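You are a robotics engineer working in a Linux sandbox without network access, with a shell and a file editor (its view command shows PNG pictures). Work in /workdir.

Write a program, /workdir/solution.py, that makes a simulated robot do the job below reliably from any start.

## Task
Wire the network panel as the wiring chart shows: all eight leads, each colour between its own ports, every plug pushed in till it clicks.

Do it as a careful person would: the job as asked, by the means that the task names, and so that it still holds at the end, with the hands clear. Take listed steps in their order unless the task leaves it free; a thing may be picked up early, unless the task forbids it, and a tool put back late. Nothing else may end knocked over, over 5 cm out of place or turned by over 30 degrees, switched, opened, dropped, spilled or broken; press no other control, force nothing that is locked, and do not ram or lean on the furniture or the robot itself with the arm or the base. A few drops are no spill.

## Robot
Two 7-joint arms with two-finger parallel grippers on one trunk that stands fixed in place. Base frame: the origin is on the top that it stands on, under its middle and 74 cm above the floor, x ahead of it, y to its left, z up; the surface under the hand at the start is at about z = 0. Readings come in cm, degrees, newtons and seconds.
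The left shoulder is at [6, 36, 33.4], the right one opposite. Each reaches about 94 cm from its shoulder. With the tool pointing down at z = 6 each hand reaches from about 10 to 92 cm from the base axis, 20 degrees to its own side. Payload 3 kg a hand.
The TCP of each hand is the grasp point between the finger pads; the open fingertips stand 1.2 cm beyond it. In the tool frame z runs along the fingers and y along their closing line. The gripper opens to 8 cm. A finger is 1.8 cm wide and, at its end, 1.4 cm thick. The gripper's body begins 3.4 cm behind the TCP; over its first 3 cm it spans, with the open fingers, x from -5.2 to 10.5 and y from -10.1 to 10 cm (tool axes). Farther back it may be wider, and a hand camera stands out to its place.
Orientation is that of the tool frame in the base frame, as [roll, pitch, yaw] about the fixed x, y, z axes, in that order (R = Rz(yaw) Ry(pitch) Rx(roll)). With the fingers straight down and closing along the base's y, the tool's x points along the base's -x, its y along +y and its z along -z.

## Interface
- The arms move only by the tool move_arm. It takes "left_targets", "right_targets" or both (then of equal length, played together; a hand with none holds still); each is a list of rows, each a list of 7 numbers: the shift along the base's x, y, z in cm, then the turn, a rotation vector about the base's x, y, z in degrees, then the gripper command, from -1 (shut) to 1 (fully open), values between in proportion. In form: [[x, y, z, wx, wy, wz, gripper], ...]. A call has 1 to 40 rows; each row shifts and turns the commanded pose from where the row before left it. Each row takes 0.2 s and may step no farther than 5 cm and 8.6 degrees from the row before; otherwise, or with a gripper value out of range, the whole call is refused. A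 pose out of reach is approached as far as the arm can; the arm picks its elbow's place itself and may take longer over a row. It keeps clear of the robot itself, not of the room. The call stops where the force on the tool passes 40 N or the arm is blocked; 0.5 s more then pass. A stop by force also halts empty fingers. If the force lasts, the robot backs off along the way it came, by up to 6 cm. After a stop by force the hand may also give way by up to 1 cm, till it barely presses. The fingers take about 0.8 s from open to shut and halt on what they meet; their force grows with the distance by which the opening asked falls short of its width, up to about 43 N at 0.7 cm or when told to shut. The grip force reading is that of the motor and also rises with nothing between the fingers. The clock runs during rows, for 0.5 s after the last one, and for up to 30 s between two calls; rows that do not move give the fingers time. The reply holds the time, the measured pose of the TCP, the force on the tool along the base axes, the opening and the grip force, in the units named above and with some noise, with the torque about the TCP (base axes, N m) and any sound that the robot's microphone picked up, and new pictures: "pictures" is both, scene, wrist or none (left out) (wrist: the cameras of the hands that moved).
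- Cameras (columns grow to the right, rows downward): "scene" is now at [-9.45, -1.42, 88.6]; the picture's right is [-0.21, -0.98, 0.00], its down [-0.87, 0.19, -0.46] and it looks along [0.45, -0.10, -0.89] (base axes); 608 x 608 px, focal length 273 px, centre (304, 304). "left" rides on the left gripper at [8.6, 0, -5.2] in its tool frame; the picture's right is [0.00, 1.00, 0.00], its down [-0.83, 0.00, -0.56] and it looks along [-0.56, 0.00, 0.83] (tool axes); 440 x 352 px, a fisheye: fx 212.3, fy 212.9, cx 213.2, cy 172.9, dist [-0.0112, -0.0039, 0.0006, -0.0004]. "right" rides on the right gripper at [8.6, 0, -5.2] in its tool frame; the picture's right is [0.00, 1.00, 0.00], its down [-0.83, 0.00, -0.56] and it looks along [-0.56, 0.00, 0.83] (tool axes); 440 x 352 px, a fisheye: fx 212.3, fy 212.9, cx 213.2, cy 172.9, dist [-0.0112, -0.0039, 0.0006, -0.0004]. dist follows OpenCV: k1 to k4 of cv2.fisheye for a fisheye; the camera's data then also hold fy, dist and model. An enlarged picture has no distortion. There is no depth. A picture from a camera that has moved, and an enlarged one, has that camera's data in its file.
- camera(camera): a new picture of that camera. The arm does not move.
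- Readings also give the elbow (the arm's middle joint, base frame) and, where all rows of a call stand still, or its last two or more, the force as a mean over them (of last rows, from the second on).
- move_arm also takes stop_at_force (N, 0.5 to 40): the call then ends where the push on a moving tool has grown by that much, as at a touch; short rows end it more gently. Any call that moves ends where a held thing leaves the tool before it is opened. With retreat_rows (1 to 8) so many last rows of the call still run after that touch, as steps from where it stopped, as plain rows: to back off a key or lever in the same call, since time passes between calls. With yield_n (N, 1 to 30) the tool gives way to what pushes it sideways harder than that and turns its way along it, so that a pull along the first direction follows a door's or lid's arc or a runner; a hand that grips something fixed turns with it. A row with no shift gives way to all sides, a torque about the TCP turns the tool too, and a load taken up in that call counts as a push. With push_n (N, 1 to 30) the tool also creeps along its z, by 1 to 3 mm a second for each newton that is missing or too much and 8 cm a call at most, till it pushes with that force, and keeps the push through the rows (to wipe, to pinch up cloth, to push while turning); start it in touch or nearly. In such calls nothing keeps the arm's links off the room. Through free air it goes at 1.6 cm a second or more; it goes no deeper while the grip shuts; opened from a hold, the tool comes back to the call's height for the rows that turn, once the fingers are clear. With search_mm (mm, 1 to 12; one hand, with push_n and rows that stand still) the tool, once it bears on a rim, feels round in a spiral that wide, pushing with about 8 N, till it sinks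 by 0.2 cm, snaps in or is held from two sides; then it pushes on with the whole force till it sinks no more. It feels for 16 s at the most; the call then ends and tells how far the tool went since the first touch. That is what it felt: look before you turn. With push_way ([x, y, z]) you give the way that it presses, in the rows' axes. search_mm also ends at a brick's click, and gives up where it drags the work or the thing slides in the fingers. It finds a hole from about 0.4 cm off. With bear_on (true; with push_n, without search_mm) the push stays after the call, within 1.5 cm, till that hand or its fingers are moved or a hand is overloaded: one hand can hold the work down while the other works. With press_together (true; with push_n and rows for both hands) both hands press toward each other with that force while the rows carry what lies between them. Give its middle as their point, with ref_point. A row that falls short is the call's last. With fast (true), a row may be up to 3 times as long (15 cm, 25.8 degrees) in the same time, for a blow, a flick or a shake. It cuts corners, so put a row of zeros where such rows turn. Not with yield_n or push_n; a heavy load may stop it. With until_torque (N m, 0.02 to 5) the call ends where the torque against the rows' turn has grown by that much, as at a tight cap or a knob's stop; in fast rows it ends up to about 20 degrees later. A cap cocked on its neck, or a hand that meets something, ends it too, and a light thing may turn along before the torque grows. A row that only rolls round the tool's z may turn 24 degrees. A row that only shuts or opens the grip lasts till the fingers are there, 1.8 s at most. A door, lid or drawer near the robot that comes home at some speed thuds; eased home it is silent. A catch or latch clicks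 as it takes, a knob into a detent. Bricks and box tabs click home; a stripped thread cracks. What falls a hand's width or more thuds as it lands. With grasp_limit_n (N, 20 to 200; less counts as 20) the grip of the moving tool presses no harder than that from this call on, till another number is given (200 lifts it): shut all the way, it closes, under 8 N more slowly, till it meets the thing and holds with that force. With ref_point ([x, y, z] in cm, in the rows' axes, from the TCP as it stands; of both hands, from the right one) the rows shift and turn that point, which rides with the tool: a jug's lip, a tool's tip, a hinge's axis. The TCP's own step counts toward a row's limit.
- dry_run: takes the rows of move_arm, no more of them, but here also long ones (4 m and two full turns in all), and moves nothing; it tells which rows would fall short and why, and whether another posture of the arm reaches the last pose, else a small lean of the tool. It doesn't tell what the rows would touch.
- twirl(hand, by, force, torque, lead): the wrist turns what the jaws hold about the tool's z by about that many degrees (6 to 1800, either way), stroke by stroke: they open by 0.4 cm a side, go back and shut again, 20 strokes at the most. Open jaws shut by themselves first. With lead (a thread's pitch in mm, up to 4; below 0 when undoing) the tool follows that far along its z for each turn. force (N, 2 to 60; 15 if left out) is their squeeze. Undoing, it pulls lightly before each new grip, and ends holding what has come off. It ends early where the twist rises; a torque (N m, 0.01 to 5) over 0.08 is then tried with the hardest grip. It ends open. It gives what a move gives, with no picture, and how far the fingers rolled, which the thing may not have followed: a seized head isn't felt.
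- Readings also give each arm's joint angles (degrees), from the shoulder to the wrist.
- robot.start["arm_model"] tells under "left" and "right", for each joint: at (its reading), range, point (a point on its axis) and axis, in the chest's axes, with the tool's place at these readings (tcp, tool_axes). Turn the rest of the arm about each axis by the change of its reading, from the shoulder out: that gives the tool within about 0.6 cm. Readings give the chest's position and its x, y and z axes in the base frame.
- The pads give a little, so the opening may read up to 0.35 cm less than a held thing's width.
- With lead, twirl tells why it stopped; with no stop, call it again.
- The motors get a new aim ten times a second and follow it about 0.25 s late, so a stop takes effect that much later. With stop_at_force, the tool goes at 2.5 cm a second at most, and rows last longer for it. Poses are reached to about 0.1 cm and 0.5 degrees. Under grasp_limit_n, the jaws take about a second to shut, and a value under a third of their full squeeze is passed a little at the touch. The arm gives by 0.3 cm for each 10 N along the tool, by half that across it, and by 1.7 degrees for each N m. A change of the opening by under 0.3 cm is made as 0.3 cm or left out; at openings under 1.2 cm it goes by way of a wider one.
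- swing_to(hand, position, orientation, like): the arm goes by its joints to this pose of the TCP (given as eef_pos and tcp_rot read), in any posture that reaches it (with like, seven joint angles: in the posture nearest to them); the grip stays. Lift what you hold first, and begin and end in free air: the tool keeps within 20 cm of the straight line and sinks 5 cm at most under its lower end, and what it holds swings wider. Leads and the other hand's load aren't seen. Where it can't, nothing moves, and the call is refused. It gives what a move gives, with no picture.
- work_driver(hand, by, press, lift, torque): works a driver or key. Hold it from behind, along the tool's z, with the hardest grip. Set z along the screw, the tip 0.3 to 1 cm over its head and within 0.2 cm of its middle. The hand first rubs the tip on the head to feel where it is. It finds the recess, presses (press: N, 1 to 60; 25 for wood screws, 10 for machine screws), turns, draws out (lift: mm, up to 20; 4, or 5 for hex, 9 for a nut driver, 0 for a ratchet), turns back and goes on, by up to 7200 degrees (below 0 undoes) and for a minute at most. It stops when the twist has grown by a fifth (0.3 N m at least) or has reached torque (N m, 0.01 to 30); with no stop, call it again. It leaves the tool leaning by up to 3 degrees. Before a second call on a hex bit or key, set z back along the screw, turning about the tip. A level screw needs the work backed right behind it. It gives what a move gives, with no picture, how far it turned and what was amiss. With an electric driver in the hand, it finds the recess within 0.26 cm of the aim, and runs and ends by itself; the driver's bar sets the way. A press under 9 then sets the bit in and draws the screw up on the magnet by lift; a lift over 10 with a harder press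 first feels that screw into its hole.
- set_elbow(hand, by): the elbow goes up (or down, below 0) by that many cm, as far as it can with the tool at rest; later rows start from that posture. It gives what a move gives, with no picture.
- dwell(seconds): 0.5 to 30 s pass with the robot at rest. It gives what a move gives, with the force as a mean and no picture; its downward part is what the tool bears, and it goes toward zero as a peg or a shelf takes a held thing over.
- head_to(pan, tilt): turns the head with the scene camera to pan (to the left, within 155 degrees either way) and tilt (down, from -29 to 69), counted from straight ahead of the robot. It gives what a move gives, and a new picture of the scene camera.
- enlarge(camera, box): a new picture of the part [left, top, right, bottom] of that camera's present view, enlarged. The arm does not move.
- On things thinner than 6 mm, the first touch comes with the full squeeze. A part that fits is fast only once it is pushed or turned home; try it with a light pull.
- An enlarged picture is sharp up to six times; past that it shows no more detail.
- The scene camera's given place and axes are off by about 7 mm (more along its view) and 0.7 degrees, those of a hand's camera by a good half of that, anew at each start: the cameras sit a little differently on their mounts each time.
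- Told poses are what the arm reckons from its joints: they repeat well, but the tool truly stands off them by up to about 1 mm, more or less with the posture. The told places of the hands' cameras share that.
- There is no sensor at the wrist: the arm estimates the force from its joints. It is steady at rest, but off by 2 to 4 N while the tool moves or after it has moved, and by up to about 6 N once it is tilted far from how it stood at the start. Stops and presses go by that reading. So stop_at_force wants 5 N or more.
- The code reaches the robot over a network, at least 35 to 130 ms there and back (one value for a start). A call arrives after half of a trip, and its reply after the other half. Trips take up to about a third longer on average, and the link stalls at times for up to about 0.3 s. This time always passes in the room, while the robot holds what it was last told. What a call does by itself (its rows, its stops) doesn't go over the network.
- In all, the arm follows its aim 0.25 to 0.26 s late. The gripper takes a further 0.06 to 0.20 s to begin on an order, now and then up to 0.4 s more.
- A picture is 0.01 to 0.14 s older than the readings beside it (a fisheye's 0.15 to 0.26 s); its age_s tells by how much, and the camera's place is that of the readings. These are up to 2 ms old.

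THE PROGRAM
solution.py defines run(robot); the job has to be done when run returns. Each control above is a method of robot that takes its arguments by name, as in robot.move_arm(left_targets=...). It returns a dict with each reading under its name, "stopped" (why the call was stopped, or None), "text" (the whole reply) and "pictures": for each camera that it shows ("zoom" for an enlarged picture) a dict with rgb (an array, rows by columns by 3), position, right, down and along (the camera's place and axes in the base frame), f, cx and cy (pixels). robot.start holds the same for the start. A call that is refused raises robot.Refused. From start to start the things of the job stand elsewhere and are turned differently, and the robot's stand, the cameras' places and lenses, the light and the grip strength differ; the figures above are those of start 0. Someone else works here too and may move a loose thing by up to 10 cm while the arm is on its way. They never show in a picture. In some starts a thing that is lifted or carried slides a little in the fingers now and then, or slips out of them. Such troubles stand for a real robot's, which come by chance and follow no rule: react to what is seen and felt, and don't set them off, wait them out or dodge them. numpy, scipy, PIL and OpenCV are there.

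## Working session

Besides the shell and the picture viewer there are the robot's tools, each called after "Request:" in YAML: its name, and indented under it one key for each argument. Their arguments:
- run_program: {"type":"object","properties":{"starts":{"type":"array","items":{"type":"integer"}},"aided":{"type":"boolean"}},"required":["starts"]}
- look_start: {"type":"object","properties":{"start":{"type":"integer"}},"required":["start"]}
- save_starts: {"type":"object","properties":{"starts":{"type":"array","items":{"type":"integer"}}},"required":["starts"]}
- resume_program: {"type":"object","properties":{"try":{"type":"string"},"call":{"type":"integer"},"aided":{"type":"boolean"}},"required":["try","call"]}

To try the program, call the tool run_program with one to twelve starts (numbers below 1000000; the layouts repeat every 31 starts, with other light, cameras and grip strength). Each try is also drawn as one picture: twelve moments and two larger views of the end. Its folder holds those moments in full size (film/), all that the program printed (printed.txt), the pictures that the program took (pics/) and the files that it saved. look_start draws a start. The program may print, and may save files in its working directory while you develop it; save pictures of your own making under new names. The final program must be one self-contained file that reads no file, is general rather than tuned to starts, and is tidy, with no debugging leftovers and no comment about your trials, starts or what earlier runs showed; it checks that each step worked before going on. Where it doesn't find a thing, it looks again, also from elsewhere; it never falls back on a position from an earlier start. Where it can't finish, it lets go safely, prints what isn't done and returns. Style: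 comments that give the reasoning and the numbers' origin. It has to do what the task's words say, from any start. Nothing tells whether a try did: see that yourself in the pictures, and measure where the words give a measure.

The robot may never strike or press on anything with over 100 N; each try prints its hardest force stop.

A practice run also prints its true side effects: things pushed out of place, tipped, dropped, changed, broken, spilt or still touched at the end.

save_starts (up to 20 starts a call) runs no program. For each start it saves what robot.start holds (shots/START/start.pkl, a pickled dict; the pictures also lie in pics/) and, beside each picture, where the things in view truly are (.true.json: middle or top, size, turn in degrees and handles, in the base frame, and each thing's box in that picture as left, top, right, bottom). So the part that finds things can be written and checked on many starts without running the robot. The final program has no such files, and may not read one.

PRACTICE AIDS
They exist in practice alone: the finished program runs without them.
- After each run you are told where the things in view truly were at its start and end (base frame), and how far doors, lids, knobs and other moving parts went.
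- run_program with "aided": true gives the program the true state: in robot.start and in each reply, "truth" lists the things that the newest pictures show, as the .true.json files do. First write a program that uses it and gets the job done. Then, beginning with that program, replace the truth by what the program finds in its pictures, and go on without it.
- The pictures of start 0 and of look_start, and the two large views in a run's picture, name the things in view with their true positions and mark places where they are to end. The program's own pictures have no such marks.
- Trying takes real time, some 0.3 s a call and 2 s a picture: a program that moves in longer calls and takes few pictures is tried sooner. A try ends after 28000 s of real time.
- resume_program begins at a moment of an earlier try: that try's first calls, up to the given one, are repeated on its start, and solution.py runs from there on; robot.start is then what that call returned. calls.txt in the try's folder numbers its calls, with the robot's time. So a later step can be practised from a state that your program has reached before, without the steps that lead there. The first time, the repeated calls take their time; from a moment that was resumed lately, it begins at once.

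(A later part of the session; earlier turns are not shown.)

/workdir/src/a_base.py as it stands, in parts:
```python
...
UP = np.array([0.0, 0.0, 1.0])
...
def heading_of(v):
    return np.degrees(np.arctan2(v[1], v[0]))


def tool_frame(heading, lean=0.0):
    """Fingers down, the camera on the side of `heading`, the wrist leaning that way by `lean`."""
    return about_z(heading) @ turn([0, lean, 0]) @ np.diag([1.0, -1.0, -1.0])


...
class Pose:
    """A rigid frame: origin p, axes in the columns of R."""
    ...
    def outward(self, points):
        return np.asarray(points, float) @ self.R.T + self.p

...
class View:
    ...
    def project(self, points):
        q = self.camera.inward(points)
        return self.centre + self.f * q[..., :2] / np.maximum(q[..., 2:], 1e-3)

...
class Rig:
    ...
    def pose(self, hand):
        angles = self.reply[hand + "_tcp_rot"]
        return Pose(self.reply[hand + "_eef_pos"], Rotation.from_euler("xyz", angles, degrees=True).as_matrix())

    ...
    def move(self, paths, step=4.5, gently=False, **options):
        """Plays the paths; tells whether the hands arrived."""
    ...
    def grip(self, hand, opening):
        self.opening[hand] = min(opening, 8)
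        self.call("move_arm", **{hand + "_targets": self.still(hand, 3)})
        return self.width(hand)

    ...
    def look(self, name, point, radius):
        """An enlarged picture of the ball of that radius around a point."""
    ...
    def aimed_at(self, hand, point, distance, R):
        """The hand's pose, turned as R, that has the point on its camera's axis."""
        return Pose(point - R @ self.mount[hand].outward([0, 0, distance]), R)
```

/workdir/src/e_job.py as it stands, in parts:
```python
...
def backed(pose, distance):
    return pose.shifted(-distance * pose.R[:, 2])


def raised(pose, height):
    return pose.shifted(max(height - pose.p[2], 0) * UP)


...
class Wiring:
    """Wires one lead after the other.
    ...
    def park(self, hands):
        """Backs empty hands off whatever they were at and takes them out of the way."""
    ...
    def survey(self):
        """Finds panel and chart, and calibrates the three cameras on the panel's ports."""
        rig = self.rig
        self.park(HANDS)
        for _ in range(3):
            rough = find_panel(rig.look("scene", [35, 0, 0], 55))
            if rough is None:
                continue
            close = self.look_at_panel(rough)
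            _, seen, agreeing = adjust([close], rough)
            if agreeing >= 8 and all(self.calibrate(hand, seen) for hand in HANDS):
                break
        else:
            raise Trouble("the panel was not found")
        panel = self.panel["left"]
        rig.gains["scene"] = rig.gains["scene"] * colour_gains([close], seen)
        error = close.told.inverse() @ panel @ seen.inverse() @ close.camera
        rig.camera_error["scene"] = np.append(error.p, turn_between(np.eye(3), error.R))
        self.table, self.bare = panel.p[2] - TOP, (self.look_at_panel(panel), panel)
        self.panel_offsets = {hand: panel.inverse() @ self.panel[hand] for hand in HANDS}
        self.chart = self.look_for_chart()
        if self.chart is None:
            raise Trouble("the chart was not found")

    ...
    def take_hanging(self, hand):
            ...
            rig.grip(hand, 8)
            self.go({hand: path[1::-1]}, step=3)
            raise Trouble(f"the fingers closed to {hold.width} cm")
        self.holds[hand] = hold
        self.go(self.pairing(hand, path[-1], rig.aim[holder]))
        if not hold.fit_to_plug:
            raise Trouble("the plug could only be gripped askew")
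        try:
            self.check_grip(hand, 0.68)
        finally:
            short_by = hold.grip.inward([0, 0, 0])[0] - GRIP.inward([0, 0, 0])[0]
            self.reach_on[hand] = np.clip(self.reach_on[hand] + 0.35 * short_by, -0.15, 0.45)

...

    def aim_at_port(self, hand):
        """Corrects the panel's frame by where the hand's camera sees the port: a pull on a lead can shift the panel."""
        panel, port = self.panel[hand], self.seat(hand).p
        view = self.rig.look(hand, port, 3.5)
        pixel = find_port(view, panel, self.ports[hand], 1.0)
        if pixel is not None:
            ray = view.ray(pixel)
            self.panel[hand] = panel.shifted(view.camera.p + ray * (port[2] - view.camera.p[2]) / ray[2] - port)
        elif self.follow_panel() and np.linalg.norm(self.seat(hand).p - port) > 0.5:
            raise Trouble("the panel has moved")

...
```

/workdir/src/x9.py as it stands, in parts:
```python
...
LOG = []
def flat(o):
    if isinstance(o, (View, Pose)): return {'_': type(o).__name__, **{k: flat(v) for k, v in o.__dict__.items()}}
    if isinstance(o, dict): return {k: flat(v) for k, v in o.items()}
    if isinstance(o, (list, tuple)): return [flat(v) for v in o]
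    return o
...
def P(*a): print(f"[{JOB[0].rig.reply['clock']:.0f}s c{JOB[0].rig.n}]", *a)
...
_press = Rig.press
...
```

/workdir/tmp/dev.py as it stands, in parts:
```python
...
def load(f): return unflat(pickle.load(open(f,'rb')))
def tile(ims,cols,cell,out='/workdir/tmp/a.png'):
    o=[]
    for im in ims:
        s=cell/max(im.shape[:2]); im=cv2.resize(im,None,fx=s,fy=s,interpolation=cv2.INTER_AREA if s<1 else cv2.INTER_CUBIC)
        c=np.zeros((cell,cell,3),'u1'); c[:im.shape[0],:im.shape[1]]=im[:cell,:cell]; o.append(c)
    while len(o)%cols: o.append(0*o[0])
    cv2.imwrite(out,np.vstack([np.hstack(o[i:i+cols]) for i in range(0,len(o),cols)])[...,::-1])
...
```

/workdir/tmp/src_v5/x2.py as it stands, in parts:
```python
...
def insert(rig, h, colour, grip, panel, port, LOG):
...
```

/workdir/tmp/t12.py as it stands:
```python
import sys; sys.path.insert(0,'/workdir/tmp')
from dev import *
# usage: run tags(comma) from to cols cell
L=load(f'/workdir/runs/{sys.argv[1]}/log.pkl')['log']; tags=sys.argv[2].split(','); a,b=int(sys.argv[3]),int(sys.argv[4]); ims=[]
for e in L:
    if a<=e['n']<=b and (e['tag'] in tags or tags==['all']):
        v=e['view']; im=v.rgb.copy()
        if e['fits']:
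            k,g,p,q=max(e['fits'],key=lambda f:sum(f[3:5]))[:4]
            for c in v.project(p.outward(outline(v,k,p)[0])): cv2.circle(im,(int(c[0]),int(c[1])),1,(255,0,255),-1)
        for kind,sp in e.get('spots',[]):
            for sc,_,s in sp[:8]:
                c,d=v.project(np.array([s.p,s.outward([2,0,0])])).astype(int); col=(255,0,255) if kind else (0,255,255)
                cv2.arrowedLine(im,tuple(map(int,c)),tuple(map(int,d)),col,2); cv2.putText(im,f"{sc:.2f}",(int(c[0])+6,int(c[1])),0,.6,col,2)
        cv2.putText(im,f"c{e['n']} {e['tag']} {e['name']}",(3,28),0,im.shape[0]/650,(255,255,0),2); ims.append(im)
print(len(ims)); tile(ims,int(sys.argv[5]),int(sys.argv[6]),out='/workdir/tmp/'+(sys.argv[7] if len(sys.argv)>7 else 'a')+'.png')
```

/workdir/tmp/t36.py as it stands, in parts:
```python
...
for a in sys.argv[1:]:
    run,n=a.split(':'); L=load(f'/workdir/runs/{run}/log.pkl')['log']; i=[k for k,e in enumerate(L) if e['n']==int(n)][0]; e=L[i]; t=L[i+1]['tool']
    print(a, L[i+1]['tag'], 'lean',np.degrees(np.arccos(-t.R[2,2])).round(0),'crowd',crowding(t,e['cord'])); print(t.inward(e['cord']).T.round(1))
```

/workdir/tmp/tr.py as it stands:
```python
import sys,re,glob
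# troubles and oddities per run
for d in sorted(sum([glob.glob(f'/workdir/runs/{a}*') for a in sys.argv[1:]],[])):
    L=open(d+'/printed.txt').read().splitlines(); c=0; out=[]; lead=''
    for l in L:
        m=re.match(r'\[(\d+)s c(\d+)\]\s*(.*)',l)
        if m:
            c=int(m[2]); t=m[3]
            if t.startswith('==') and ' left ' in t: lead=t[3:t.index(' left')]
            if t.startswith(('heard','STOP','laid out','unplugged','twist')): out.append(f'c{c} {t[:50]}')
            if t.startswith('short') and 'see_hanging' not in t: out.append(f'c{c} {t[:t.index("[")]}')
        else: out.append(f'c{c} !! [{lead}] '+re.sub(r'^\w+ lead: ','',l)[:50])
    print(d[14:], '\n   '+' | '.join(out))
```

```bash
cd /workdir; python tmp/tr.py 028; grep -h "elbow" runs/028*/printed.txt | grep -v wall | cut -c1-130 | head -24; grep -h "joints port" runs/028*/printed.txt | python -c "
import sys,re,numpy as np
A=np.array([[int(x) for x in re.findall(r'-?\d+',l.split('port')[1])] for l in sys.stdin]); print(len(A),(abs(A[:,0])>120).sum(),(abs(A[:,3])>120).sum(),(abs(A[:,0])>150).sum())"; python tmp/lg.py 028_start112 0 460 | tail -5 | sed -e 's/\[([0-9][^]]*\]//g' | cut -c1-1500
```

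```text
028_start109 
   c260 !! [ROUTER LAN 1] the plug could only be gripped askew | c569 STOP stopped in row 3 (left hand): the force on th | c573 !! [SUPPLY D] all eight leads are plugged in
028_start112 
   c50 !! [THERMOSTAT USB] the fingers closed to 0.0 cm | c343 !! [SUPPLY B] the plug sits badly in the fingers | c460 heard: pop | c460 !! [SUPPLY C] the plug has come out of SUPPLY B | c466 heard: pop | c466 unplugged | c477 twist 0 > 30 cost 5.1 | c646 !! [SUPPLY D] all eight leads are plugged in
028_start95 
   c527 !! [SUPPLY D] all eight leads are plugged in
028_start96 
   c257 short take_hanging right  | c257 short take_hanging left  | c257 !! [ROUTER LAN 1] a hand fell short of its aim | c263 short next_step left  | c263 short next_step right  | c263 !! [ROUTER LAN 1] a hand fell short of its aim | c407 heard: pop | c407 !! [SUPPLY C] the plug has come out of SUPPLY B | c413 heard: pop | c413 unplugged | c597 !! [SUPPLY D] all eight leads are plugged in
[111s c72] elbow left [ 56 -33 -52 154  -8  44 -77] [ 35 -24 -31 154  11  45 -91] [-0.    0.05 -0.01] clock: 110.9
[112s c73] elbow right [ 17  15  34 118   8  34 -47] [ 17  15  34 118   8  34 -47] [0.02 0.04 0.01] clock: 111.8
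[211s c136] elbow left [ 31 -23 -26 154  14  45 -93] [  14  -21   -8  153   23   48 -100] [-0.01 -0.04 -0.  ] clock: 211.4
[317s c199] elbow left [ 56 -33 -52 154  -8  44 -77] [ 32 -23 -26 154  14  45 -93] [ 0.01  0.06 -0.02] clock: 317.1
[448s c284] elbow left [ 32 -29 -28 155   8  49 -88] [ 23 -27 -19 154  14  50 -93] [-0.03  0.03 -0.04] clock: 447.9
[449s c285] elbow right [  0  17  54 118  -2  36 -38] [ 14  13  39 118   8  36 -45] [0.   0.01 0.01] clock: 449.1
[546s c346] elbow left [ 55 -32 -52 154  -7  44 -78] [ 30 -23 -25 154  15  45 -94] [0.02 0.   0.04] clock: 545.7
[547s c347] elbow right [ 23  15  28 118  11  35 -48] [ 23  15  28 118  11  35 -48] [0.05 0.03 0.01] clock: 546.6
[645s c410] elbow left [ 55 -32 -51 154  -6  45 -78] [ 31 -23 -26 154  14  46 -93] [-0.03 -0.03  0.03] clock: 645.1
[646s c411] elbow right [ 25  14  26 118  12  34 -50] [ 25  14  26 118  12  34 -50] [-0.01  0.    0.01] clock: 645.9
[858s c547] elbow right [ -4  22  56 118  -9  34 -35] [  3  19  49 119  -2  34 -40] [ 0.02 -0.03  0.04] clock: 858.1
[145s c90] elbow left [ 44 -38 -55 152 -13  54 -86] [   1  -23  -12  152   19   55 -111] [ 0.01 -0.02 -0.02] clock: 145.3
[147s c91] elbow right [ 19  31  43  99 -14  41 -26] [ 42  25  16 100   7  40 -39] [-0.03  0.04  0.04] clock: 146.8
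[257s c159] elbow right [ 19  33  42  99 -15  40 -27] [ 42  26  15  99   8  39 -41] [ 0.01  0.02 -0.02] clock: 257.2
[372s c224] elbow right [ 33  28  25  99   1  39 -36] [ 33  28  25  99   1  39 -36] [-0.   -0.    0.02] clock: 372.2
[476s c288] elbow right [ 26  30  34  99  -7  39 -32] [ 32  28  26  99   0  39 -36] [ 0.01 -0.03 -0.  ] clock: 476.1
[727s c445] elbow left [ 49 -37 -60 152 -15  52 -85] [  13  -21  -24  152   15   52 -108] [ 0.01  0.01 -0.04] clock: 727.1
[817s c495] elbow left [ 40 -31 -51 152  -5  51 -93] [   4  -20  -14  151   19   53 -111] [-0.02 -0.    0.01] clock: 817.1
[818s c496] elbow right [ 31  28  27 100  -2  39 -35] [ 48  26   8  99  12  39 -43] [-0.05  0.04 -0.02] clock: 818.5
[109s c71] elbow left [ 50 -34 -55 153 -10  48 -82] [  17  -22  -20  153   16   49 -103] [-0.   -0.03 -0.02] clock: 109.2
[110s c72] elbow right [ 26  22  29 108   3  36 -40] [ 26  22  29 108   3  36 -40] [0.01 0.03 0.04] clock: 110.1
[206s c135] elbow right [ 25  22  30 108   2  36 -39] [ 25  22  30 109   2  36 -39] [0.   0.02 0.01] clock: 205.6
[304s c196] elbow left [ 50 -34 -54 153 -10  48 -83] [  14  -22  -18  153   18   50 -104] [-0.01 -0.   -0.08] clock: 303.8
[305s c197] elbow right [ 22  23  34 109  -1  36 -38] [ 36  21  18 108   9  36 -44] [0.02 0.01 0.  ] clock: 305.0
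68 1 0 0
178s == ROUTER LAN 2 L lan 0 | == LOCK HUB LAN R lan 0 | c116 gripped R lan lean -25 skew 0 [31. -33.4 1.6] 1.43  | c133 hang L [0.2 0.4 6.9] ax[-1. -2.] hd-87  | plan c0.6 hd92 roll16 gap12  | gL(0.39,-2.03) 0.77 | c151 hang R [-0.4 0.1 16.7] ax[-3. 19.] hd-80  | plan c0.1 hd-80 roll-0 gap11  | gR(-0.25,-2.07) 0.8 | elbow R [19 33 42 99 -15 40 -27] [42 26 15 99 8 39 -41] [0.01 0.02 -0.02] clock: 257.2 | gR(-0.23,-2.04) 0.82 | port [0.01 -0.03] | p20 d1.25 t0 SNAP[0.09 -0.02] | gL(0.31,-2.08) 0.81 | port [0.01 -0.04] | p20 d0.88 t-2 | p28 d1.33 t-1 SNAP[-0.13 -0.] | panel [-0.01 -0.02] 0.0 chart [21.7 0.8] | 
297s == MODEM LAN L lan 0 | == ROUTER WAN R lan 0 | c186 gripped L lan lean 0 skew 0 [40. 21.2 1.6] 1.4  | no reach <genexpr> {'L': [32.0, 22.0, 42.0]}  | c197 hang R [0.6 -0.8 15.2] ax[-20. -3.] hd-76  | plan c0.1 hd-75 roll-0 gap13  | gR(0.13,-2.07) 0.8 | c215 hang L [-2.7 -0.8 3.8] ax[13. -2.] hd-36  | plan c0.4 hd145 roll0 gap11 rise1  | gL(0.17,-2.01) 0.82 | elbow R [33 28 25 99 1 39 -36] [33 28 25 99 1 39 -36] [-0. -0. 0.02] clock: 372.2 | gR(-0.01,-2.1) 0.81 | port [-0.02 0.03] | p20 d1.21 t0 SNAP[0.16 -0.01] | gL(0.05,-2.06) 0.82 | port [-0.04 0.03] | p20 d1.32 t-0 SNAP[-0.01 0.] | panel [0.04 0.01] 0.0 chart [21.8 0.8] | 
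406s == ROUTER LAN 1 L lan 0 | == DOORBELL LAN R lan across -90 | c250 gripped R lan lean 0 skew 0 [43.1 -27.6 1.6] 1.4  | no reach <genexpr> {'R': [35.0, -27.0, 42.0]}  | c261 hang L [0.9 0.1 6.3] ax[0. -3.] hd-89  | plan c0.6 hd90 roll20 gap13  | gL(0.23,-2.02) 0.8 | c280 hang R [-0.2 -0.4 16.5] ax[-10. 3.] hd-22  | plan c0.2 hd-113 roll-12 gap6  | gR(0.11,-1.87) 0.79 | elbow R [26 30 34 99 -7 39 -32] [32 28 26 99 0 39 -36] [0.01 -0.03 -0.] clock: 476.1 | gL(0.19,-2.07) 0.83 | port [-0.03 -0.01] | p20 d0.81 t-2 | p28 d1.09 t-2 | gL(0.11,-2.09) 0.81 | port [0.03 -0.03] | p20 d0.74 t-3 | p28 d0.86 t-3 | gL(0.05,-2.03) 0.82 | port [-0.03 0.02] | p20 d1.3 t3 SNAP[-0.05 0.01] | gR(0.11,-1.88) 0.82 | port [-0.04 0.03] | p20 d1.14 t1 SNAP[0.06 0.01] | panel [0.01 -0.01] 0.0 chart [21.8 0.8] | 
523s == SUPPLY B L power 55 | == ROUTER POWER R power 0 | c325 gripped L power lean 0 skew 0 [53. 30.4 1.6] 1.06  | c336 hang R [0.4 0.6 15.6] ax[-2. 3.] hd8  | plan c0.4 hd-107 roll-16 gap13  | gR(0.77,-1.99) 0.72 | c343 !! the plug sits badly in the fingers | c357 hang L [-0.4 0.1 6.8] ax[-2. -11.] hd-19  | plan c0.1 hd88 roll12 gap10  | gL(0.33,-1.98) 0.73 | c375 hang R [-0.5 -0.2 17.3] ax[0. 29.] hd1  | plan c0.0 hd-90 roll-0 gap13 rise1  | gR(0.29,-2.12) 0.72 | gR(0.31,-2.09) 0.76 | port [-0.01 0.] | p20 d0.95 t-0 SNAP[-0.01 -0.02] | gL(0.17,-1.93) 0.75 | port [-0.03 0.01] | p20 d0.91 t0 SNAP[-0.08 -0.02] | panel [-0.02 -0.] 0.0 chart [21.7 0.8] | 
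658s == SUPPLY C L power 55 | == LOCK HUB POWER R power 0 | c409 gripped L power lean 0 skew 0 [41.5 40.4 1.6] 1.06  | c419 hang R [0.2 -0.6 16.1] ax[-6. 0.] hd-0  | plan c0.2 hd-90 roll-12 gap12  | gR(-0.05,-1.93) 0.75 | c437 hang L [-0.6 -0.4 6.4] ax[-3. -5.] hd-31  | plan c0.3 hd91 roll-16 gap9  | gL(0.19,-1.96) 0.72 | elbow L [49 -37 -60 152 -15 52 -85] [13 -21 -24 152 15 52 -108] [0.01 0.01 -0.04] clock: 727.1 | gR(-0.03,-2.) 0.72 | port [0.03 -0.01] | p20 d0.89 t0 SNAP[0.18 -0.01] | gL(0.01,-1.96) 0.75 | port [-0.01 -0.01] | p20 d0.93 t-0 SNAP[0.06 -0.04] | c460 heard: pop | c460 !! the plug has come out of SUPPLY B
```

View /workdir/runs/028_start109/film.png

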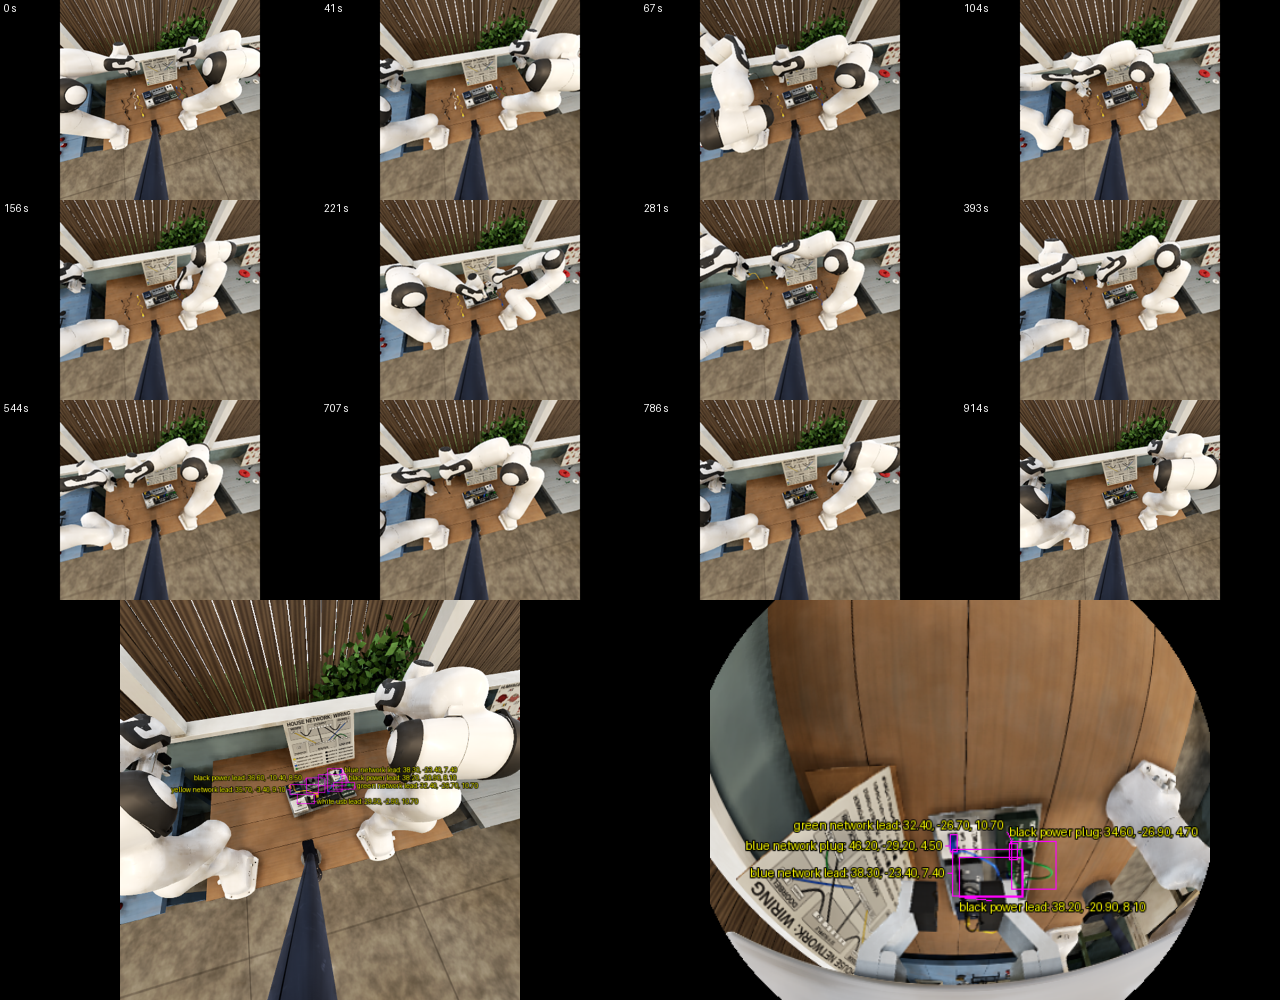

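```bash
cd /workdir; sed -n '/c396\]/,/c408\]/p' runs/028_start96/printed.txt | cut -c1-160; grep -nE "^(39[4-9]|40[0-7]) " runs/028_start96/calls.txt | cut -d: -f2; python tmp/lg.py 028_start96 225 275 x | sed -e 's/\[([0-9][^]]*\]//g' | cut -c1-1800; python tmp/lg.py 028_start109 225 300 | sed -e 's/\[([0-9][^]]*\]//g' | cut -c1-1200;  python tmp/lg.py 028_start112 20 70 | sed -e 's/\[([0-9][^]]*\]//g' | cut -c1-1200
```

```text
[640s c396]    press 20  off [ 0.14 -0.02] depth 0.74 [-0.   0.1  0.1] 
[642s c397]    press 28  off [ 0.13 -0.03] depth 0.91 [-0.1 -0.2  0.1] SNAP
[655s c400] swing right [-132   44  118  139  -41   70  -80] [ -12  -20   -9  141   -4   58 -109]
[658s c401] joints port left [30 33 19] [-12 -20  -9]
[658s c402]   grip left [ 0.19  0.1  -1.93] 0.77
[658s c403]   port [-0.01 -0.09]
[662s c405]    press 20  off [ 0.02 -0.01] depth 0.89 [-0.3 -0.1 -0.3] SNAP
[669s c407] heard: pop
the plug has come out of SUPPLY B
[669s c409]  panel [0.01 0.01] -0.0 chart [22.  -2.5]
[669s c409] == SUPPLY B left power 55
[669s c409] == ROUTER POWER right power 0
[679s c413] heard: pop
[679s c413]  unplugged
[697s c423]  hang left [ 1.  -4.3  8.1] ax[-25. -39.] hd-19 [(1, 0.57, 0.7, 0.04)] [0.57]
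[697s c424]  plan c0.8 hd104 roll-20 gap10 rise1 
[709s c429]   shut 1.12
[712s c431]   grip left [ 0.37  0.08 -1.86] 0.77
[713s c432] elbow left [ 50 -30 -48 154  -3  45 -82] [ 37 -25 -34 154   9  46 -91] [0.04 0.03 0.06] clock: 713.3
[714s c433] elbow right [ 20  16  32 116   7  34 -46] [ 20  16  32 116   7  34 -46] [ 0.01 -0.01  0.  ] clock: 714.2
[714s c434] joints stage right [ 37 -25 -34] [20 16 32]
[719s c435] joints port right [ 66  -5 -10] [15 10 19]
[719s c436]   grip right [ 0.37  0.03 -1.86] 0.82
[719s c437]   port [-0.08  0.01]
[724s c439]    press 20  off [ 0.01 -0.01] depth 0.51 [ 0.1 -0.1 -0.1] 
[726s c440]    press 28  off [ 0.01 -0.  ] depth 0.88 [ 0.1 -0.2 -0.1] SNAP
[735s c443] joints port left [ 55  29 -10] [-25 -19   3]
[735s c444]   grip left [ 0.13  0.08 -1.82] 0.77
[735s c445]   port [ 0.02 -0.06]
[740s c447]    press 20  off [0.23 0.01] depth 0.59 [-0.3 -0.1 -0. ] 
[742s c448]    press 28  off [ 0.2  -0.01] depth 0.97 [-0.5 -0.1  0.1] SNAP
[750s c451] swing left [ 19 -24 -39 142 -18  59 -98] [ -12  -19  -10  141   -4   58 -109]
[750s c453]  panel [ 0.03 -0.04] -0.0 chart [21.8 -2.5]
[750s c453] == MODEM POWER left power 55
[750s c453] == SUPPLY A right power -55
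[762s c461]  gripped right power lean 0 skew 0 [ 44.7 -45.5   1.6] moved [-0.1 -0.3] 1.04 [(0.87, 0.0)]
[762s c462] no reach <genexpr> {'right': [37.0, -46.0, 42.0]} 
[789s c479]  hang left [ 0.1 -0.6  5.8] ax[-0. -3.] hd8 [(1, 0.5, 0.65, 0.06), (1, 0.79, 0.85, 0.05)] [0.79]
[789s c480]  plan c0.5 hd125 roll16 gap12  
[797s c484]   shut 1.12
[800s c486]   grip left [ 0.07  0.12 -1.99] 0.8
[816s c494]   text: right hand out of reach, approached as far as the arm can: row 6 (row 6: the arm would meet the other arm; short by 1.3 cm and 8.0 degrees)
[816s c494] short see_hanging right [51.4 14.4 32.7] [-6.4  0.  -0. ] [ -0.   0. -40.] [  0 -27  15 140  -1  68 -77] [-100  -10  149  114   28   44  -58]
[818s c497]  hang right [-0.9  0.5 16.6] ax[-8.  8.] hd16 [(1, 0.71, 0.81, 0.06)] [0.71]
[818s c498]  plan c0.2 hd-88 roll-12 gap10  
[825s c502]   shut 1.1
[827s c504]   grip right [-0.17 -0.04 -1.94] 0.81
[827s c505] joints stage left [  6 -21  -2] [-76 -26 122]
[831s c506] joints port left [19 20 19] [-74  18  96]
[831s c507]   grip left [-0.11  0.07 -1.93] 0.77
[831s c508]   port [-0.04 -0.04]
[836s c510]    press 20  off [ 0.06 -0.01] depth 0.81 [-0.2  0.3 -0.4] SNAP
[844s c513] joints port right [-16 -19  -5] [-40  41  64]
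[844s c514]   grip right [-0.01 -0.02 -1.98] 0.85
[844s c515]   port [-0.08  0.2 ]
[848s c517]    press 20  off [-0.03  0.02] depth 0.8 [-0.1  0.2  0.1] SNAP
[860s c520] swing right [-134   41  120  139  -38   70  -82] [ -12  -20  -10  141   -4   58 -109]
[860s c522]  panel [-0.01 -0.  ] -0.0 chart [22.  -2.5]
[860s c522] == SUPPLY D left power 55
[860s c522] == DOORBELL POWER right power -55
[871s c533]  gripped right power lean 0 skew -30 [ 41.8 -53.4   1.5] moved [ 0.2 -0.1] 1.04 [(0.92, 0.0)]
[871s c534] no reach <genexpr> {'right': [34.0, -51.0, 42.0]} 
[898s c551]  hang left [ 0.  -0.7  5.6] ax[-6. -2.] hd2 [(1, 0.77, 0.86, 0.17), (1, 0.8, 0.85, 0.03)] [0.8]
[898s c552]  plan c0.3 hd89 roll16 gap13  
[905s c556]   shut 1.12
[907s c558]   grip left [ 0.23  0.09 -1.9 ] 0.79
[924s c566]   text: right hand out of reach, approached as far as the arm can: row 6 (row 6: the arm would meet the other arm; short by 1.3 cm and 8.0 degrees)
[924s c566] short see_hanging right [51.4 14.5 32.7] [-6.4  0.  -0. ] [ -0.   0. -40.] [ -4 -28  17 140   0  68 -79] [-103   -9  152  114   27   44  -58]
[926s c569]  hang right [-0.6  0.2 16.4] ax[-2. 10.] hd3 [(1, 0.68, 0.81, 0.07)] [0.68]
[926s c570]  plan c0.3 hd-106 roll-12 gap10  
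[933s c574]   shut 1.1
[935s c576]   grip right [ 0.21 -0.04 -1.92] 0.83
[935s c577] joints stage right [  2 -21   2] [-74 -27 120]
[940s c578] joints port right [24 19 26] [-73  44  71]
[940s c579]   grip right [ 0.29 -0.03 -1.91] 0.82
[940s c580]   port [-0.08  0.19]
[944s c582]    press 20  off [-0.05 -0.  ] depth 0.42 [-0.1  0.1  0.3] 
[947s c583]    press 28  off [-0.03  0.01] depth 0.89 [-0.1  0.2  0.2] SNAP
[958s c586] swing right [-138   37  122  140  -34   66  -85] [ -12  -20   -9  141   -4   58 -109]
[960s c587] joints port left [13 43 39] [-12 -20  -9]
[960s c588]   grip left [ 0.35  0.09 -1.9 ] 0.8
[960s c589]   port [ 0.02 -0.1 ]
[964s c591]    press 20  off [-0.05  0.02] depth 0.47 [0.8 0.1 0.3] 
[966s c592]    press 28  off [-0.05 -0.03] depth 0.94 [0.2 0.1 0.1] SNAP
[975s c595] swing left [ -35  -19   13  142    5   57 -116] [ -12  -20   -9  141   -4   58 -109]
[975s c597]  panel [ 0.01 -0.02] -0.0 chart [22.  -2.5]
all eight leads are plugged in
[975s c597] wall 2703 {'move_arm': 2073, 'enlarge': 350, 'dry_run': 59, 'dwell': 107, 'set_elbow': 33, 'swing_to': 50}
394 637.9 s move_arm
395 640.1 s move_arm
396 642.3 s move_arm
397 644.6 s move_arm
398 649.8 s move_arm
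399 655.4 s swing_to
400 658.0 s move_arm
401 658.1 s enlarge
402 658.5 s enlarge
403 659.9 s move_arm
404 662.1 s move_arm
405 664.0 s move_arm
406 668.8 s move_arm
407 668.9 s enlarge
c232 hang L [0.6 0. 6.4] ax[0. -3.] hd-88  | plan c0.6 hd90 roll20 gap13  | gL(0.35,-2.07) 0.82 | c251 hang R [-0. -0.4 16.3] ax[-9. 2.] hd-25  | plan c0.2 hd-115 roll-12 gap6  | c257 the arm would meet the other arm; short by 1.3 cm and 0.0 de | short take_hanging R [45. 15.1 25.9] [0.3 6.3 -5.9] [15. 18. -27.] [4 -30 13 142 4 75 -17] [14 34 43 113 15 16 -26] | short take_hanging L [45. 29.1 25.9] [-4.5 -3.9 10.] [25. 15. 59.] [4 -30 13 142 4 75 -17] [14 34 43 113 15 16 -26] | c257 !! a hand fell short of its aim | elbow R [14 34 43 113 15 16 -26] [14 34 43 113 15 16 -26] [-0.01 0.01 0.] clock: 424.6 | c263 the arm would meet the other arm; short by 2.7 cm and 4.0 de | short next_step L [33.2 -16.3 10.7] [7.1 40.5 24.9] [52. -12. 137.] [4 -30 13 143 5 74 -18] [4 31 50 120 18 17 -33] | short next_step R [35.5 -31.3 16.3] [8.9 48.3 4.] [8. -0. -30.] [4 -30 13 143 5 74 -18] [4 31 50 120 18 17 -33] | c263 !! a hand fell short of its aim | elbow R [4 31 50 120 18 17 -33] [7 29 47 120 24 18 -37] [0.08 0. -0.02] clock: 428.3 | gL(0.53,-2.11) 0.86 | port [-0.04 -0.07] | p20 d1.29 t-0 SNAP[-0.02 -0.]
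no reach <genexpr> {'R': [35.0, -36.0, 42.0]}  | c235 hang L [0.3 -0.5 5.6] ax[-1. -4.] hd-93  | plan c0.6 hd86 roll20 gap13  | gL(0.17,-1.96) 0.85 | c254 hang R [-0.5 -0.3 16.1] ax[-10. 1.] hd-24  | no reach choose_grip {'R': [45.0, 14.0, 26.0], 'L': [45.0, 28.0, 26.0]} L hand would fall short: row 4 (row 4: the arm would meet the other arm; short by 1.3 cm and 0.0 degrees; another posture of the arm reaches the last pose) | plan c0.2 hd-115 roll-16 gap7 UNFIT lan across -42 | c260 !! the plug could only be gripped askew | c276 hang R [-0.6 -0.5 16.3] ax[-10. 0.] hd-21  | plan c0.2 hd-112 roll-12 gap6  | gR(0.05,-1.72) 0.81 | elbow L [32 -29 -28 155 8 49 -88] [23 -27 -19 154 14 50 -93] [-0.03 0.03 -0.04] clock: 447.9 | elbow R [0 17 54 118 -2 36 -38] [14 13 39 118 8 36 -45] [0. 0.01 0.01] clock: 449.1 | gL(0.15,-1.95) 0.88 | port [-0.08 -0.08] | p20 d1.27 t-0 SNAP[0.03 -0.] | gR(0.03,-1.76) 0.82 | port [0.03 0.08] | p20 d1.34 t-0 SNAP[0.09 0.03]
chart [21.8 0.8 -3.3] 0.3 -2.7 | 
42s == THERMOSTAT USB L usb 0 | == ROUTER USB R usb 0 | c35 gripped L usb lean -25 skew 0 [30.3 24.3 1.7] 1.52  | c45 hang R [0.4 -1.5 17.1] ax[-1. -1.] hd-95  | plan c0.1 hd-96 roll-12 gap12  | c50 !! the fingers closed to 0.0 cm | c64 hang R [0.7 -0.8 16.8] ax[-0. -0.] hd-94  | plan c0.3 hd-94 roll-16 gap12 
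```

```bash
cd /workdir; cp runs/028_start96/log.pkl tmp/log96.pkl; python - <<'EOF'
import sys; sys.path.insert(0,'/workdir/tmp')
from dev import *
s=load('tmp/log96.pkl')['state']; print(s['panel']['left'].p, heading_of(s['panel']['left'].R[:,0]))
EOF
cat > src/x7.py <<'EOF'


def run(robot):
    robot.start['pictures'] = {c: robot.camera(camera=c)['pictures'][c] for c in ('left', 'right', 'scene')}
    j = Wiring(robot); rig = j.rig
    try:
        rig.opening['left'] = 0
        tool = rig.pose('left'); c = tool.p + [-2, 1, 3]
        rig.move({'right': [Pose([30, -40, 30], tool_frame(-120, 20)), rig.aimed_at('right', c, 30, tool_frame(-140, 25))]})
        def show(tag):
            rig.look('right', c + 3 * UP, 13); P(tag, rig.pose('left').p.round(1), rig.reply['left_ft_force'])
        show('home')
        rig.grip('left', 1.8); show('open')
        for d in (2, 4, 6.5, 9):
            rig.move({'left': [backed(tool, d)]}); show(f'back {d}')
        for z in (16, 19, 22, 26, 30):
            rig.move({'left': [raised(backed(tool, 9), z)]}); show(f'up {z}')
        rig.look('scene', c, 14)
    except Exception: traceback.print_exc(file=sys.stdout)
    pickle.dump(flat(dict(log=LOG, state={})), open('log.pkl', 'wb'))
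EOF
./mk src/x7.py
```

```text
[ 32.6574515  -12.94610082   3.33296561] 3.5729341284186895
```

Request:
resume_program:
  try: "028_start96"
  call: 404

```text
start 96: the program ran to its end; ended at 676 s after 26 calls; force stops 0; side effects: none; picture: runs/029_start96/film.png
truly, at the start (base frame, cm): yellow network lead middle [35.7, 11.6, 0.3]; yellow network plug middle [23.3, 11.7, 0.7], turned -91.0 degrees; yellow network plug middle [48.1, 11.5, 0.7], turned -90.0 degrees; white usb lead middle [25.3, 12.4, 0.2]; white usb plug middle [13.6, 8.9, 0.5], turned -73.0 degrees; white usb plug middle [37.0, 16.0, 0.5], turned -73.0 degrees; black power lead middle [46.2, 22.0, 0.2]; black power plug middle [33.9, 21.1, 0.6], turned -86.0 degrees; black power plug middle [58.3, 22.8, 0.6], turned -86.0 degrees; black power lead middle [33.5, 24.8, 0.2]; black power plug middle [21.6, 21.8, 0.6], turned -76.0 degrees; black power plug middle [45.3, 27.7, 0.6], turned -76.0 degrees; blue network lead middle [36.5, -37.1, 0.5]; blue network plug middle [24.5, -37.3, 0.7], turned -84.0 degrees; blue network plug middle [48.5, -38.0, 0.7], turned -95.0 degrees; green network lead middle [40.3, -40.8, 0.5]
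truly, at the end (base frame, cm): yellow network lead middle [36.8, -3.0, 9.3]; yellow network plug middle [32.6, -9.5, 4.6], turned 93.0 degrees; yellow network plug middle [42.9, 4.2, 4.5], turned -86.0 degrees; white usb lead middle [29.9, -1.5, 10.7]; white usb plug middle [32.4, -6.2, 4.7], turned 93.0 degrees; white usb plug middle [31.8, 1.8, 4.7], turned -87.0 degrees; black power lead middle [37.2, -11.1, 8.9]; black power plug middle [32.8, -13.0, 4.8], turned 113.0 degrees; black power plug middle [44.0, -10.4, 4.7], turned -72.0 degrees; black power lead middle [37.1, -19.9, 9.9]; black power plug middle [33.6, -25.9, 4.7], turned 127.0 degrees; black power plug middle [44.0, -14.2, 5.2], turned -101.0 degrees; blue network lead middle [38.1, -22.3, 9.2]; blue network plug middle [33.0, -16.4, 4.5], turned 94.0 degrees; blue network plug middle [45.0, -28.7, 4.5], turned -86.0 degrees; green network lead middle [31.4, -25.3, 10.6]
[664s c1]   text: right hand out of reach, approached as far as the arm can: row 6 (row 6: the arm would meet the robot's body; short by 2.1 cm and 2.0 degrees)
[664s c1] short run right [ 30.1 -23.3  23.6] [ -0.1 -14.6   5.6] [-3.  3. 17.] [  31   39   19  112   44   30 -115] [ -50  -75   29  174   48   86 -106]
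[664s c2] home [ 44.  -14.3   5.9] [-1.3, -5.3, 11.6]
[666s c4] open [ 44.  -14.3   6. ] [1.2, 0.1, 2.7]
[667s c6] back 2 [ 44.5 -13.1   7.2] [0.4, -1.3, -0.1]
[668s c8] back 4 [ 45.3 -12.2   9.7] [2.2, 0.1, -0.1]
[670s c10] back 6.5 [ 46.  -11.1  11.8] [0.7, 0.7, 0.1]
[671s c12] back 9 [46.6 -9.9 13.9] [1.2, 0.2, 0.3]
[672s c14] up 16 [46.7 -9.9 16.1] [0.4, 0.3, 0.1]
[673s c16] up 19 [ 46.7 -10.   19. ] [-0.3, -0.1, 0.9]
[674s c18] up 22 [46.7 -9.9 22. ] [1.7, 0.3, 0.5]
[675s c20] up 26 [ 46.6 -10.   26. ] [1.9, 1.2, -0.8]
[676s c22] up 30 [ 46.7 -10.   30.1] [0.5, 1.5, -0.8]
```

```bash
cd /workdir; cat runs/029_start96/calls.txt | sed -n '400,410p'; python tmp/t12.py 029_start96 all 0 80 4 440
```

```text
400 657.3 s move_arm
401 657.4 s enlarge
402 657.8 s enlarge
403 659.2 s move_arm
404 661.5 s move_arm
405 661.5 s camera
406 661.7 s camera
407 661.8 s camera
408 664.3 s move_arm
409 664.4 s enlarge
410 666.2 s move_arm
12
```

View /workdir/tmp/a.png

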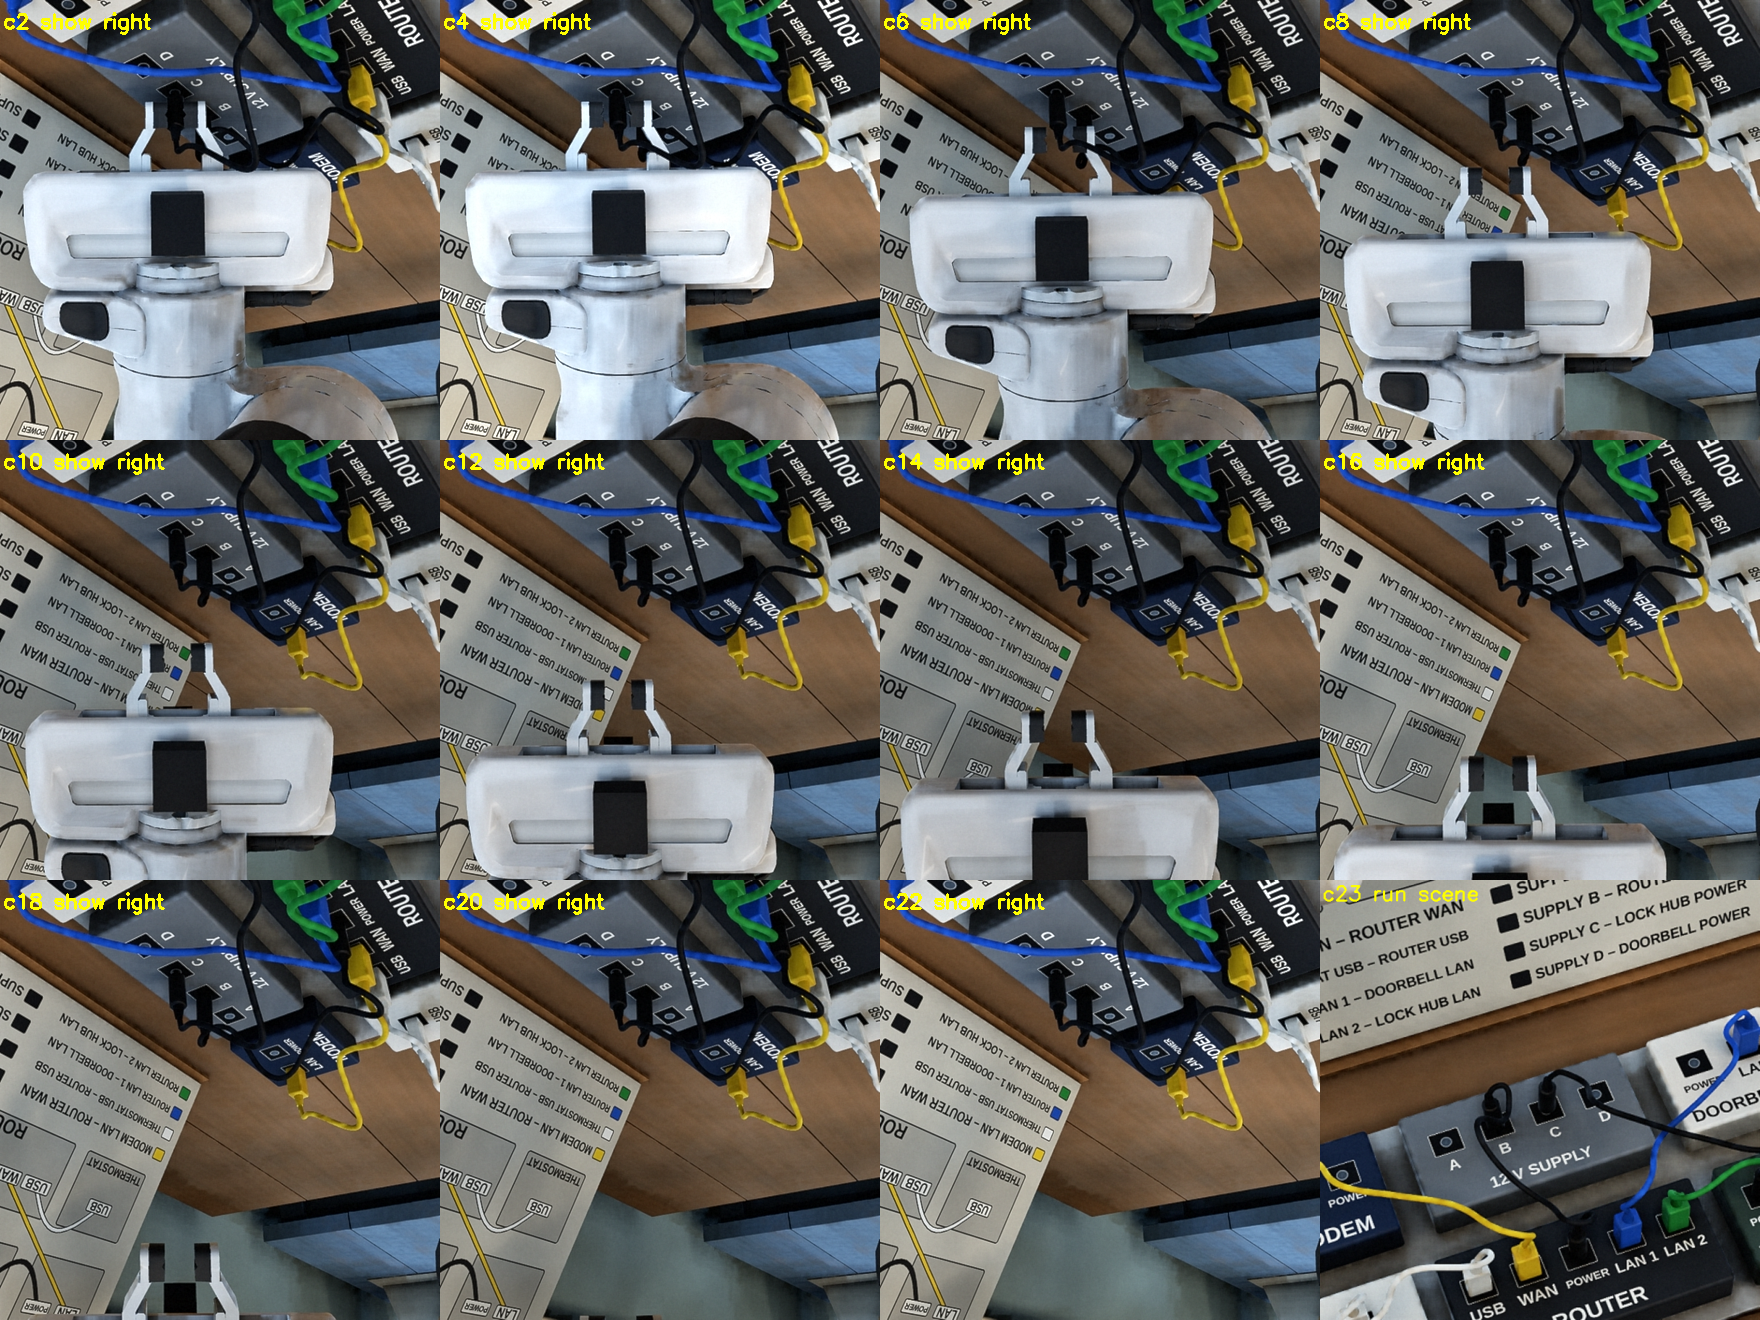

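```bash
cd /workdir; cat > src/x7.py <<'EOF'


def run(robot):
    robot.start['pictures'] = {c: robot.camera(camera=c)['pictures'][c] for c in ('left', 'right', 'scene')}
    j = Wiring(robot); rig = j.rig
    try:
        rig.opening['left'] = 0
        _press(rig, 'left', -UP, 28, 8, yield_n=3); P(rig.sounds)
        tool = rig.pose('left'); c = tool.p + [-2, 1, 3]
        rig.move({'right': [Pose([32, -44, 30], tool_frame(-110, 20)), rig.aimed_at('right', c, 36, tool_frame(-120, 28))]})
        def show(tag):
            rig.look('right', c, 9); P(tag, rig.pose('left').p.round(1), rig.reply['left_ft_force'])
        show('home')
        rig.grip('left', 1.8); show('open')
        j.park(['left']); show('parked')
        rig.look('scene', c, 14)
    except Exception: traceback.print_exc(file=sys.stdout)
    pickle.dump(flat(dict(log=LOG, state={})), open('log.pkl', 'wb'))
EOF
./mk src/x7.py; python - <<'EOF'
import sys; sys.path.insert(0,'/workdir/tmp')
from dev import *
ims=[]
for run,n in (('028_start96',407),('028_start112',460),('026_start100',402)):
    D=load(f'/workdir/runs/{run}/log.pkl'); L=D['log']; panel=D['state']['panel']['left']
    before=[e for e in L if e['tag']=='look_at_panel' and e['n']<n][-1]; after=[e for e in L if e['tag']=='look_at_panel' and e['n']>n][0]
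    port=[e for e in L if e['tag']=='aim_at_port' and e['n']<n][-1]; grip=[e for e in L if e['tag']=='check_grip' and e['n']<n][-1]
    for e in (before,grip,port,after):
        v=e['view']; im=v.rgb
        if e['name']=='scene': im=cv2.getRectSubPix(im,(260,260),tuple(map(float,v.project(panel.outward([7,0,3])))))
        im=cv2.resize(np.uint8(255*(im/255)**.65),(400,400),interpolation=cv2.INTER_CUBIC); cv2.putText(im,f"{run} c{e['n']}",(3,18),0,.6,(255,255,0),2); ims.append(im)
tile(ims,4,400)
EOF
```

```text
(no output)
```

Request:
resume_program:
  try: "028_start96"
  call: 404

```text
start 96: the program ran to its end; ended at 674 s after 11 calls; force stops 0; side effects: none; picture: runs/030_start96/film.png
truly, at the start (base frame, cm): yellow network lead middle [35.7, 11.6, 0.3]; yellow network plug middle [23.3, 11.7, 0.7], turned -91.0 degrees; yellow network plug middle [48.1, 11.5, 0.7], turned -90.0 degrees; white usb lead middle [25.3, 12.4, 0.2]; white usb plug middle [13.6, 8.9, 0.5], turned -73.0 degrees; white usb plug middle [37.0, 16.0, 0.5], turned -73.0 degrees; black power lead middle [46.2, 22.0, 0.2]; black power plug middle [33.9, 21.1, 0.6], turned -86.0 degrees; black power plug middle [58.3, 22.8, 0.6], turned -86.0 degrees; black power lead middle [33.5, 24.8, 0.2]; black power plug middle [21.6, 21.8, 0.6], turned -76.0 degrees; black power plug middle [45.3, 27.7, 0.6], turned -76.0 degrees; blue network lead middle [36.5, -37.1, 0.5]; blue network plug middle [24.5, -37.3, 0.7], turned -84.0 degrees; blue network plug middle [48.5, -38.0, 0.7], turned -95.0 degrees; green network lead middle [40.3, -40.8, 0.5]
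truly, at the end (base frame, cm): yellow network lead middle [36.8, -3.0, 9.3]; yellow network plug middle [32.6, -9.5, 4.6], turned 93.0 degrees; yellow network plug middle [42.9, 4.2, 4.5], turned -86.0 degrees; white usb lead middle [29.9, -1.5, 10.7]; white usb plug middle [32.4, -6.2, 4.7], turned 93.0 degrees; white usb plug middle [31.8, 1.8, 4.7], turned -87.0 degrees; black power lead middle [34.9, -7.5, 7.5]; black power plug middle [32.8, -13.0, 4.8], turned 113.0 degrees; black power plug middle [41.2, -4.2, 4.0], turned 38.0 degrees; black power lead middle [37.4, -19.9, 9.7]; black power plug middle [33.6, -25.9, 4.7], turned 127.0 degrees; black power plug middle [44.1, -14.1, 4.7], turned -101.0 degrees; blue network lead middle [38.1, -22.3, 9.2]; blue network plug middle [33.0, -16.4, 4.5], turned 94.0 degrees; blue network plug middle [45.0, -28.7, 4.5], turned -86.0 degrees; green network lead middle [31.4, -25.3, 10.6]
[664s c1] ['heard: snap']
[666s c2]   text: right hand out of reach, approached as far as the arm can: row 6 (row 6: the arm would meet the robot's body; short by 0.7 cm and 1.0 degrees)
[666s c2] short run right [ 31.1 -32.1  24.7] [ 0.4 -4.6  2.1] [-3.  1.  4.] [  31   39   19  111   44   30 -116] [ -55  -72   37  174   58   88 -118]
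[666s c3] home [ 44.  -14.2   5.4] [-2.3, 0.4, 27.4]
[668s c5] open [ 44.  -14.2   5.4] [1.0, 0.6, 3.3]
[673s c6] heard: pop
[673s c7] parked [45.7 52.2 30.9] [0.9, -0.7, -1.6]
```

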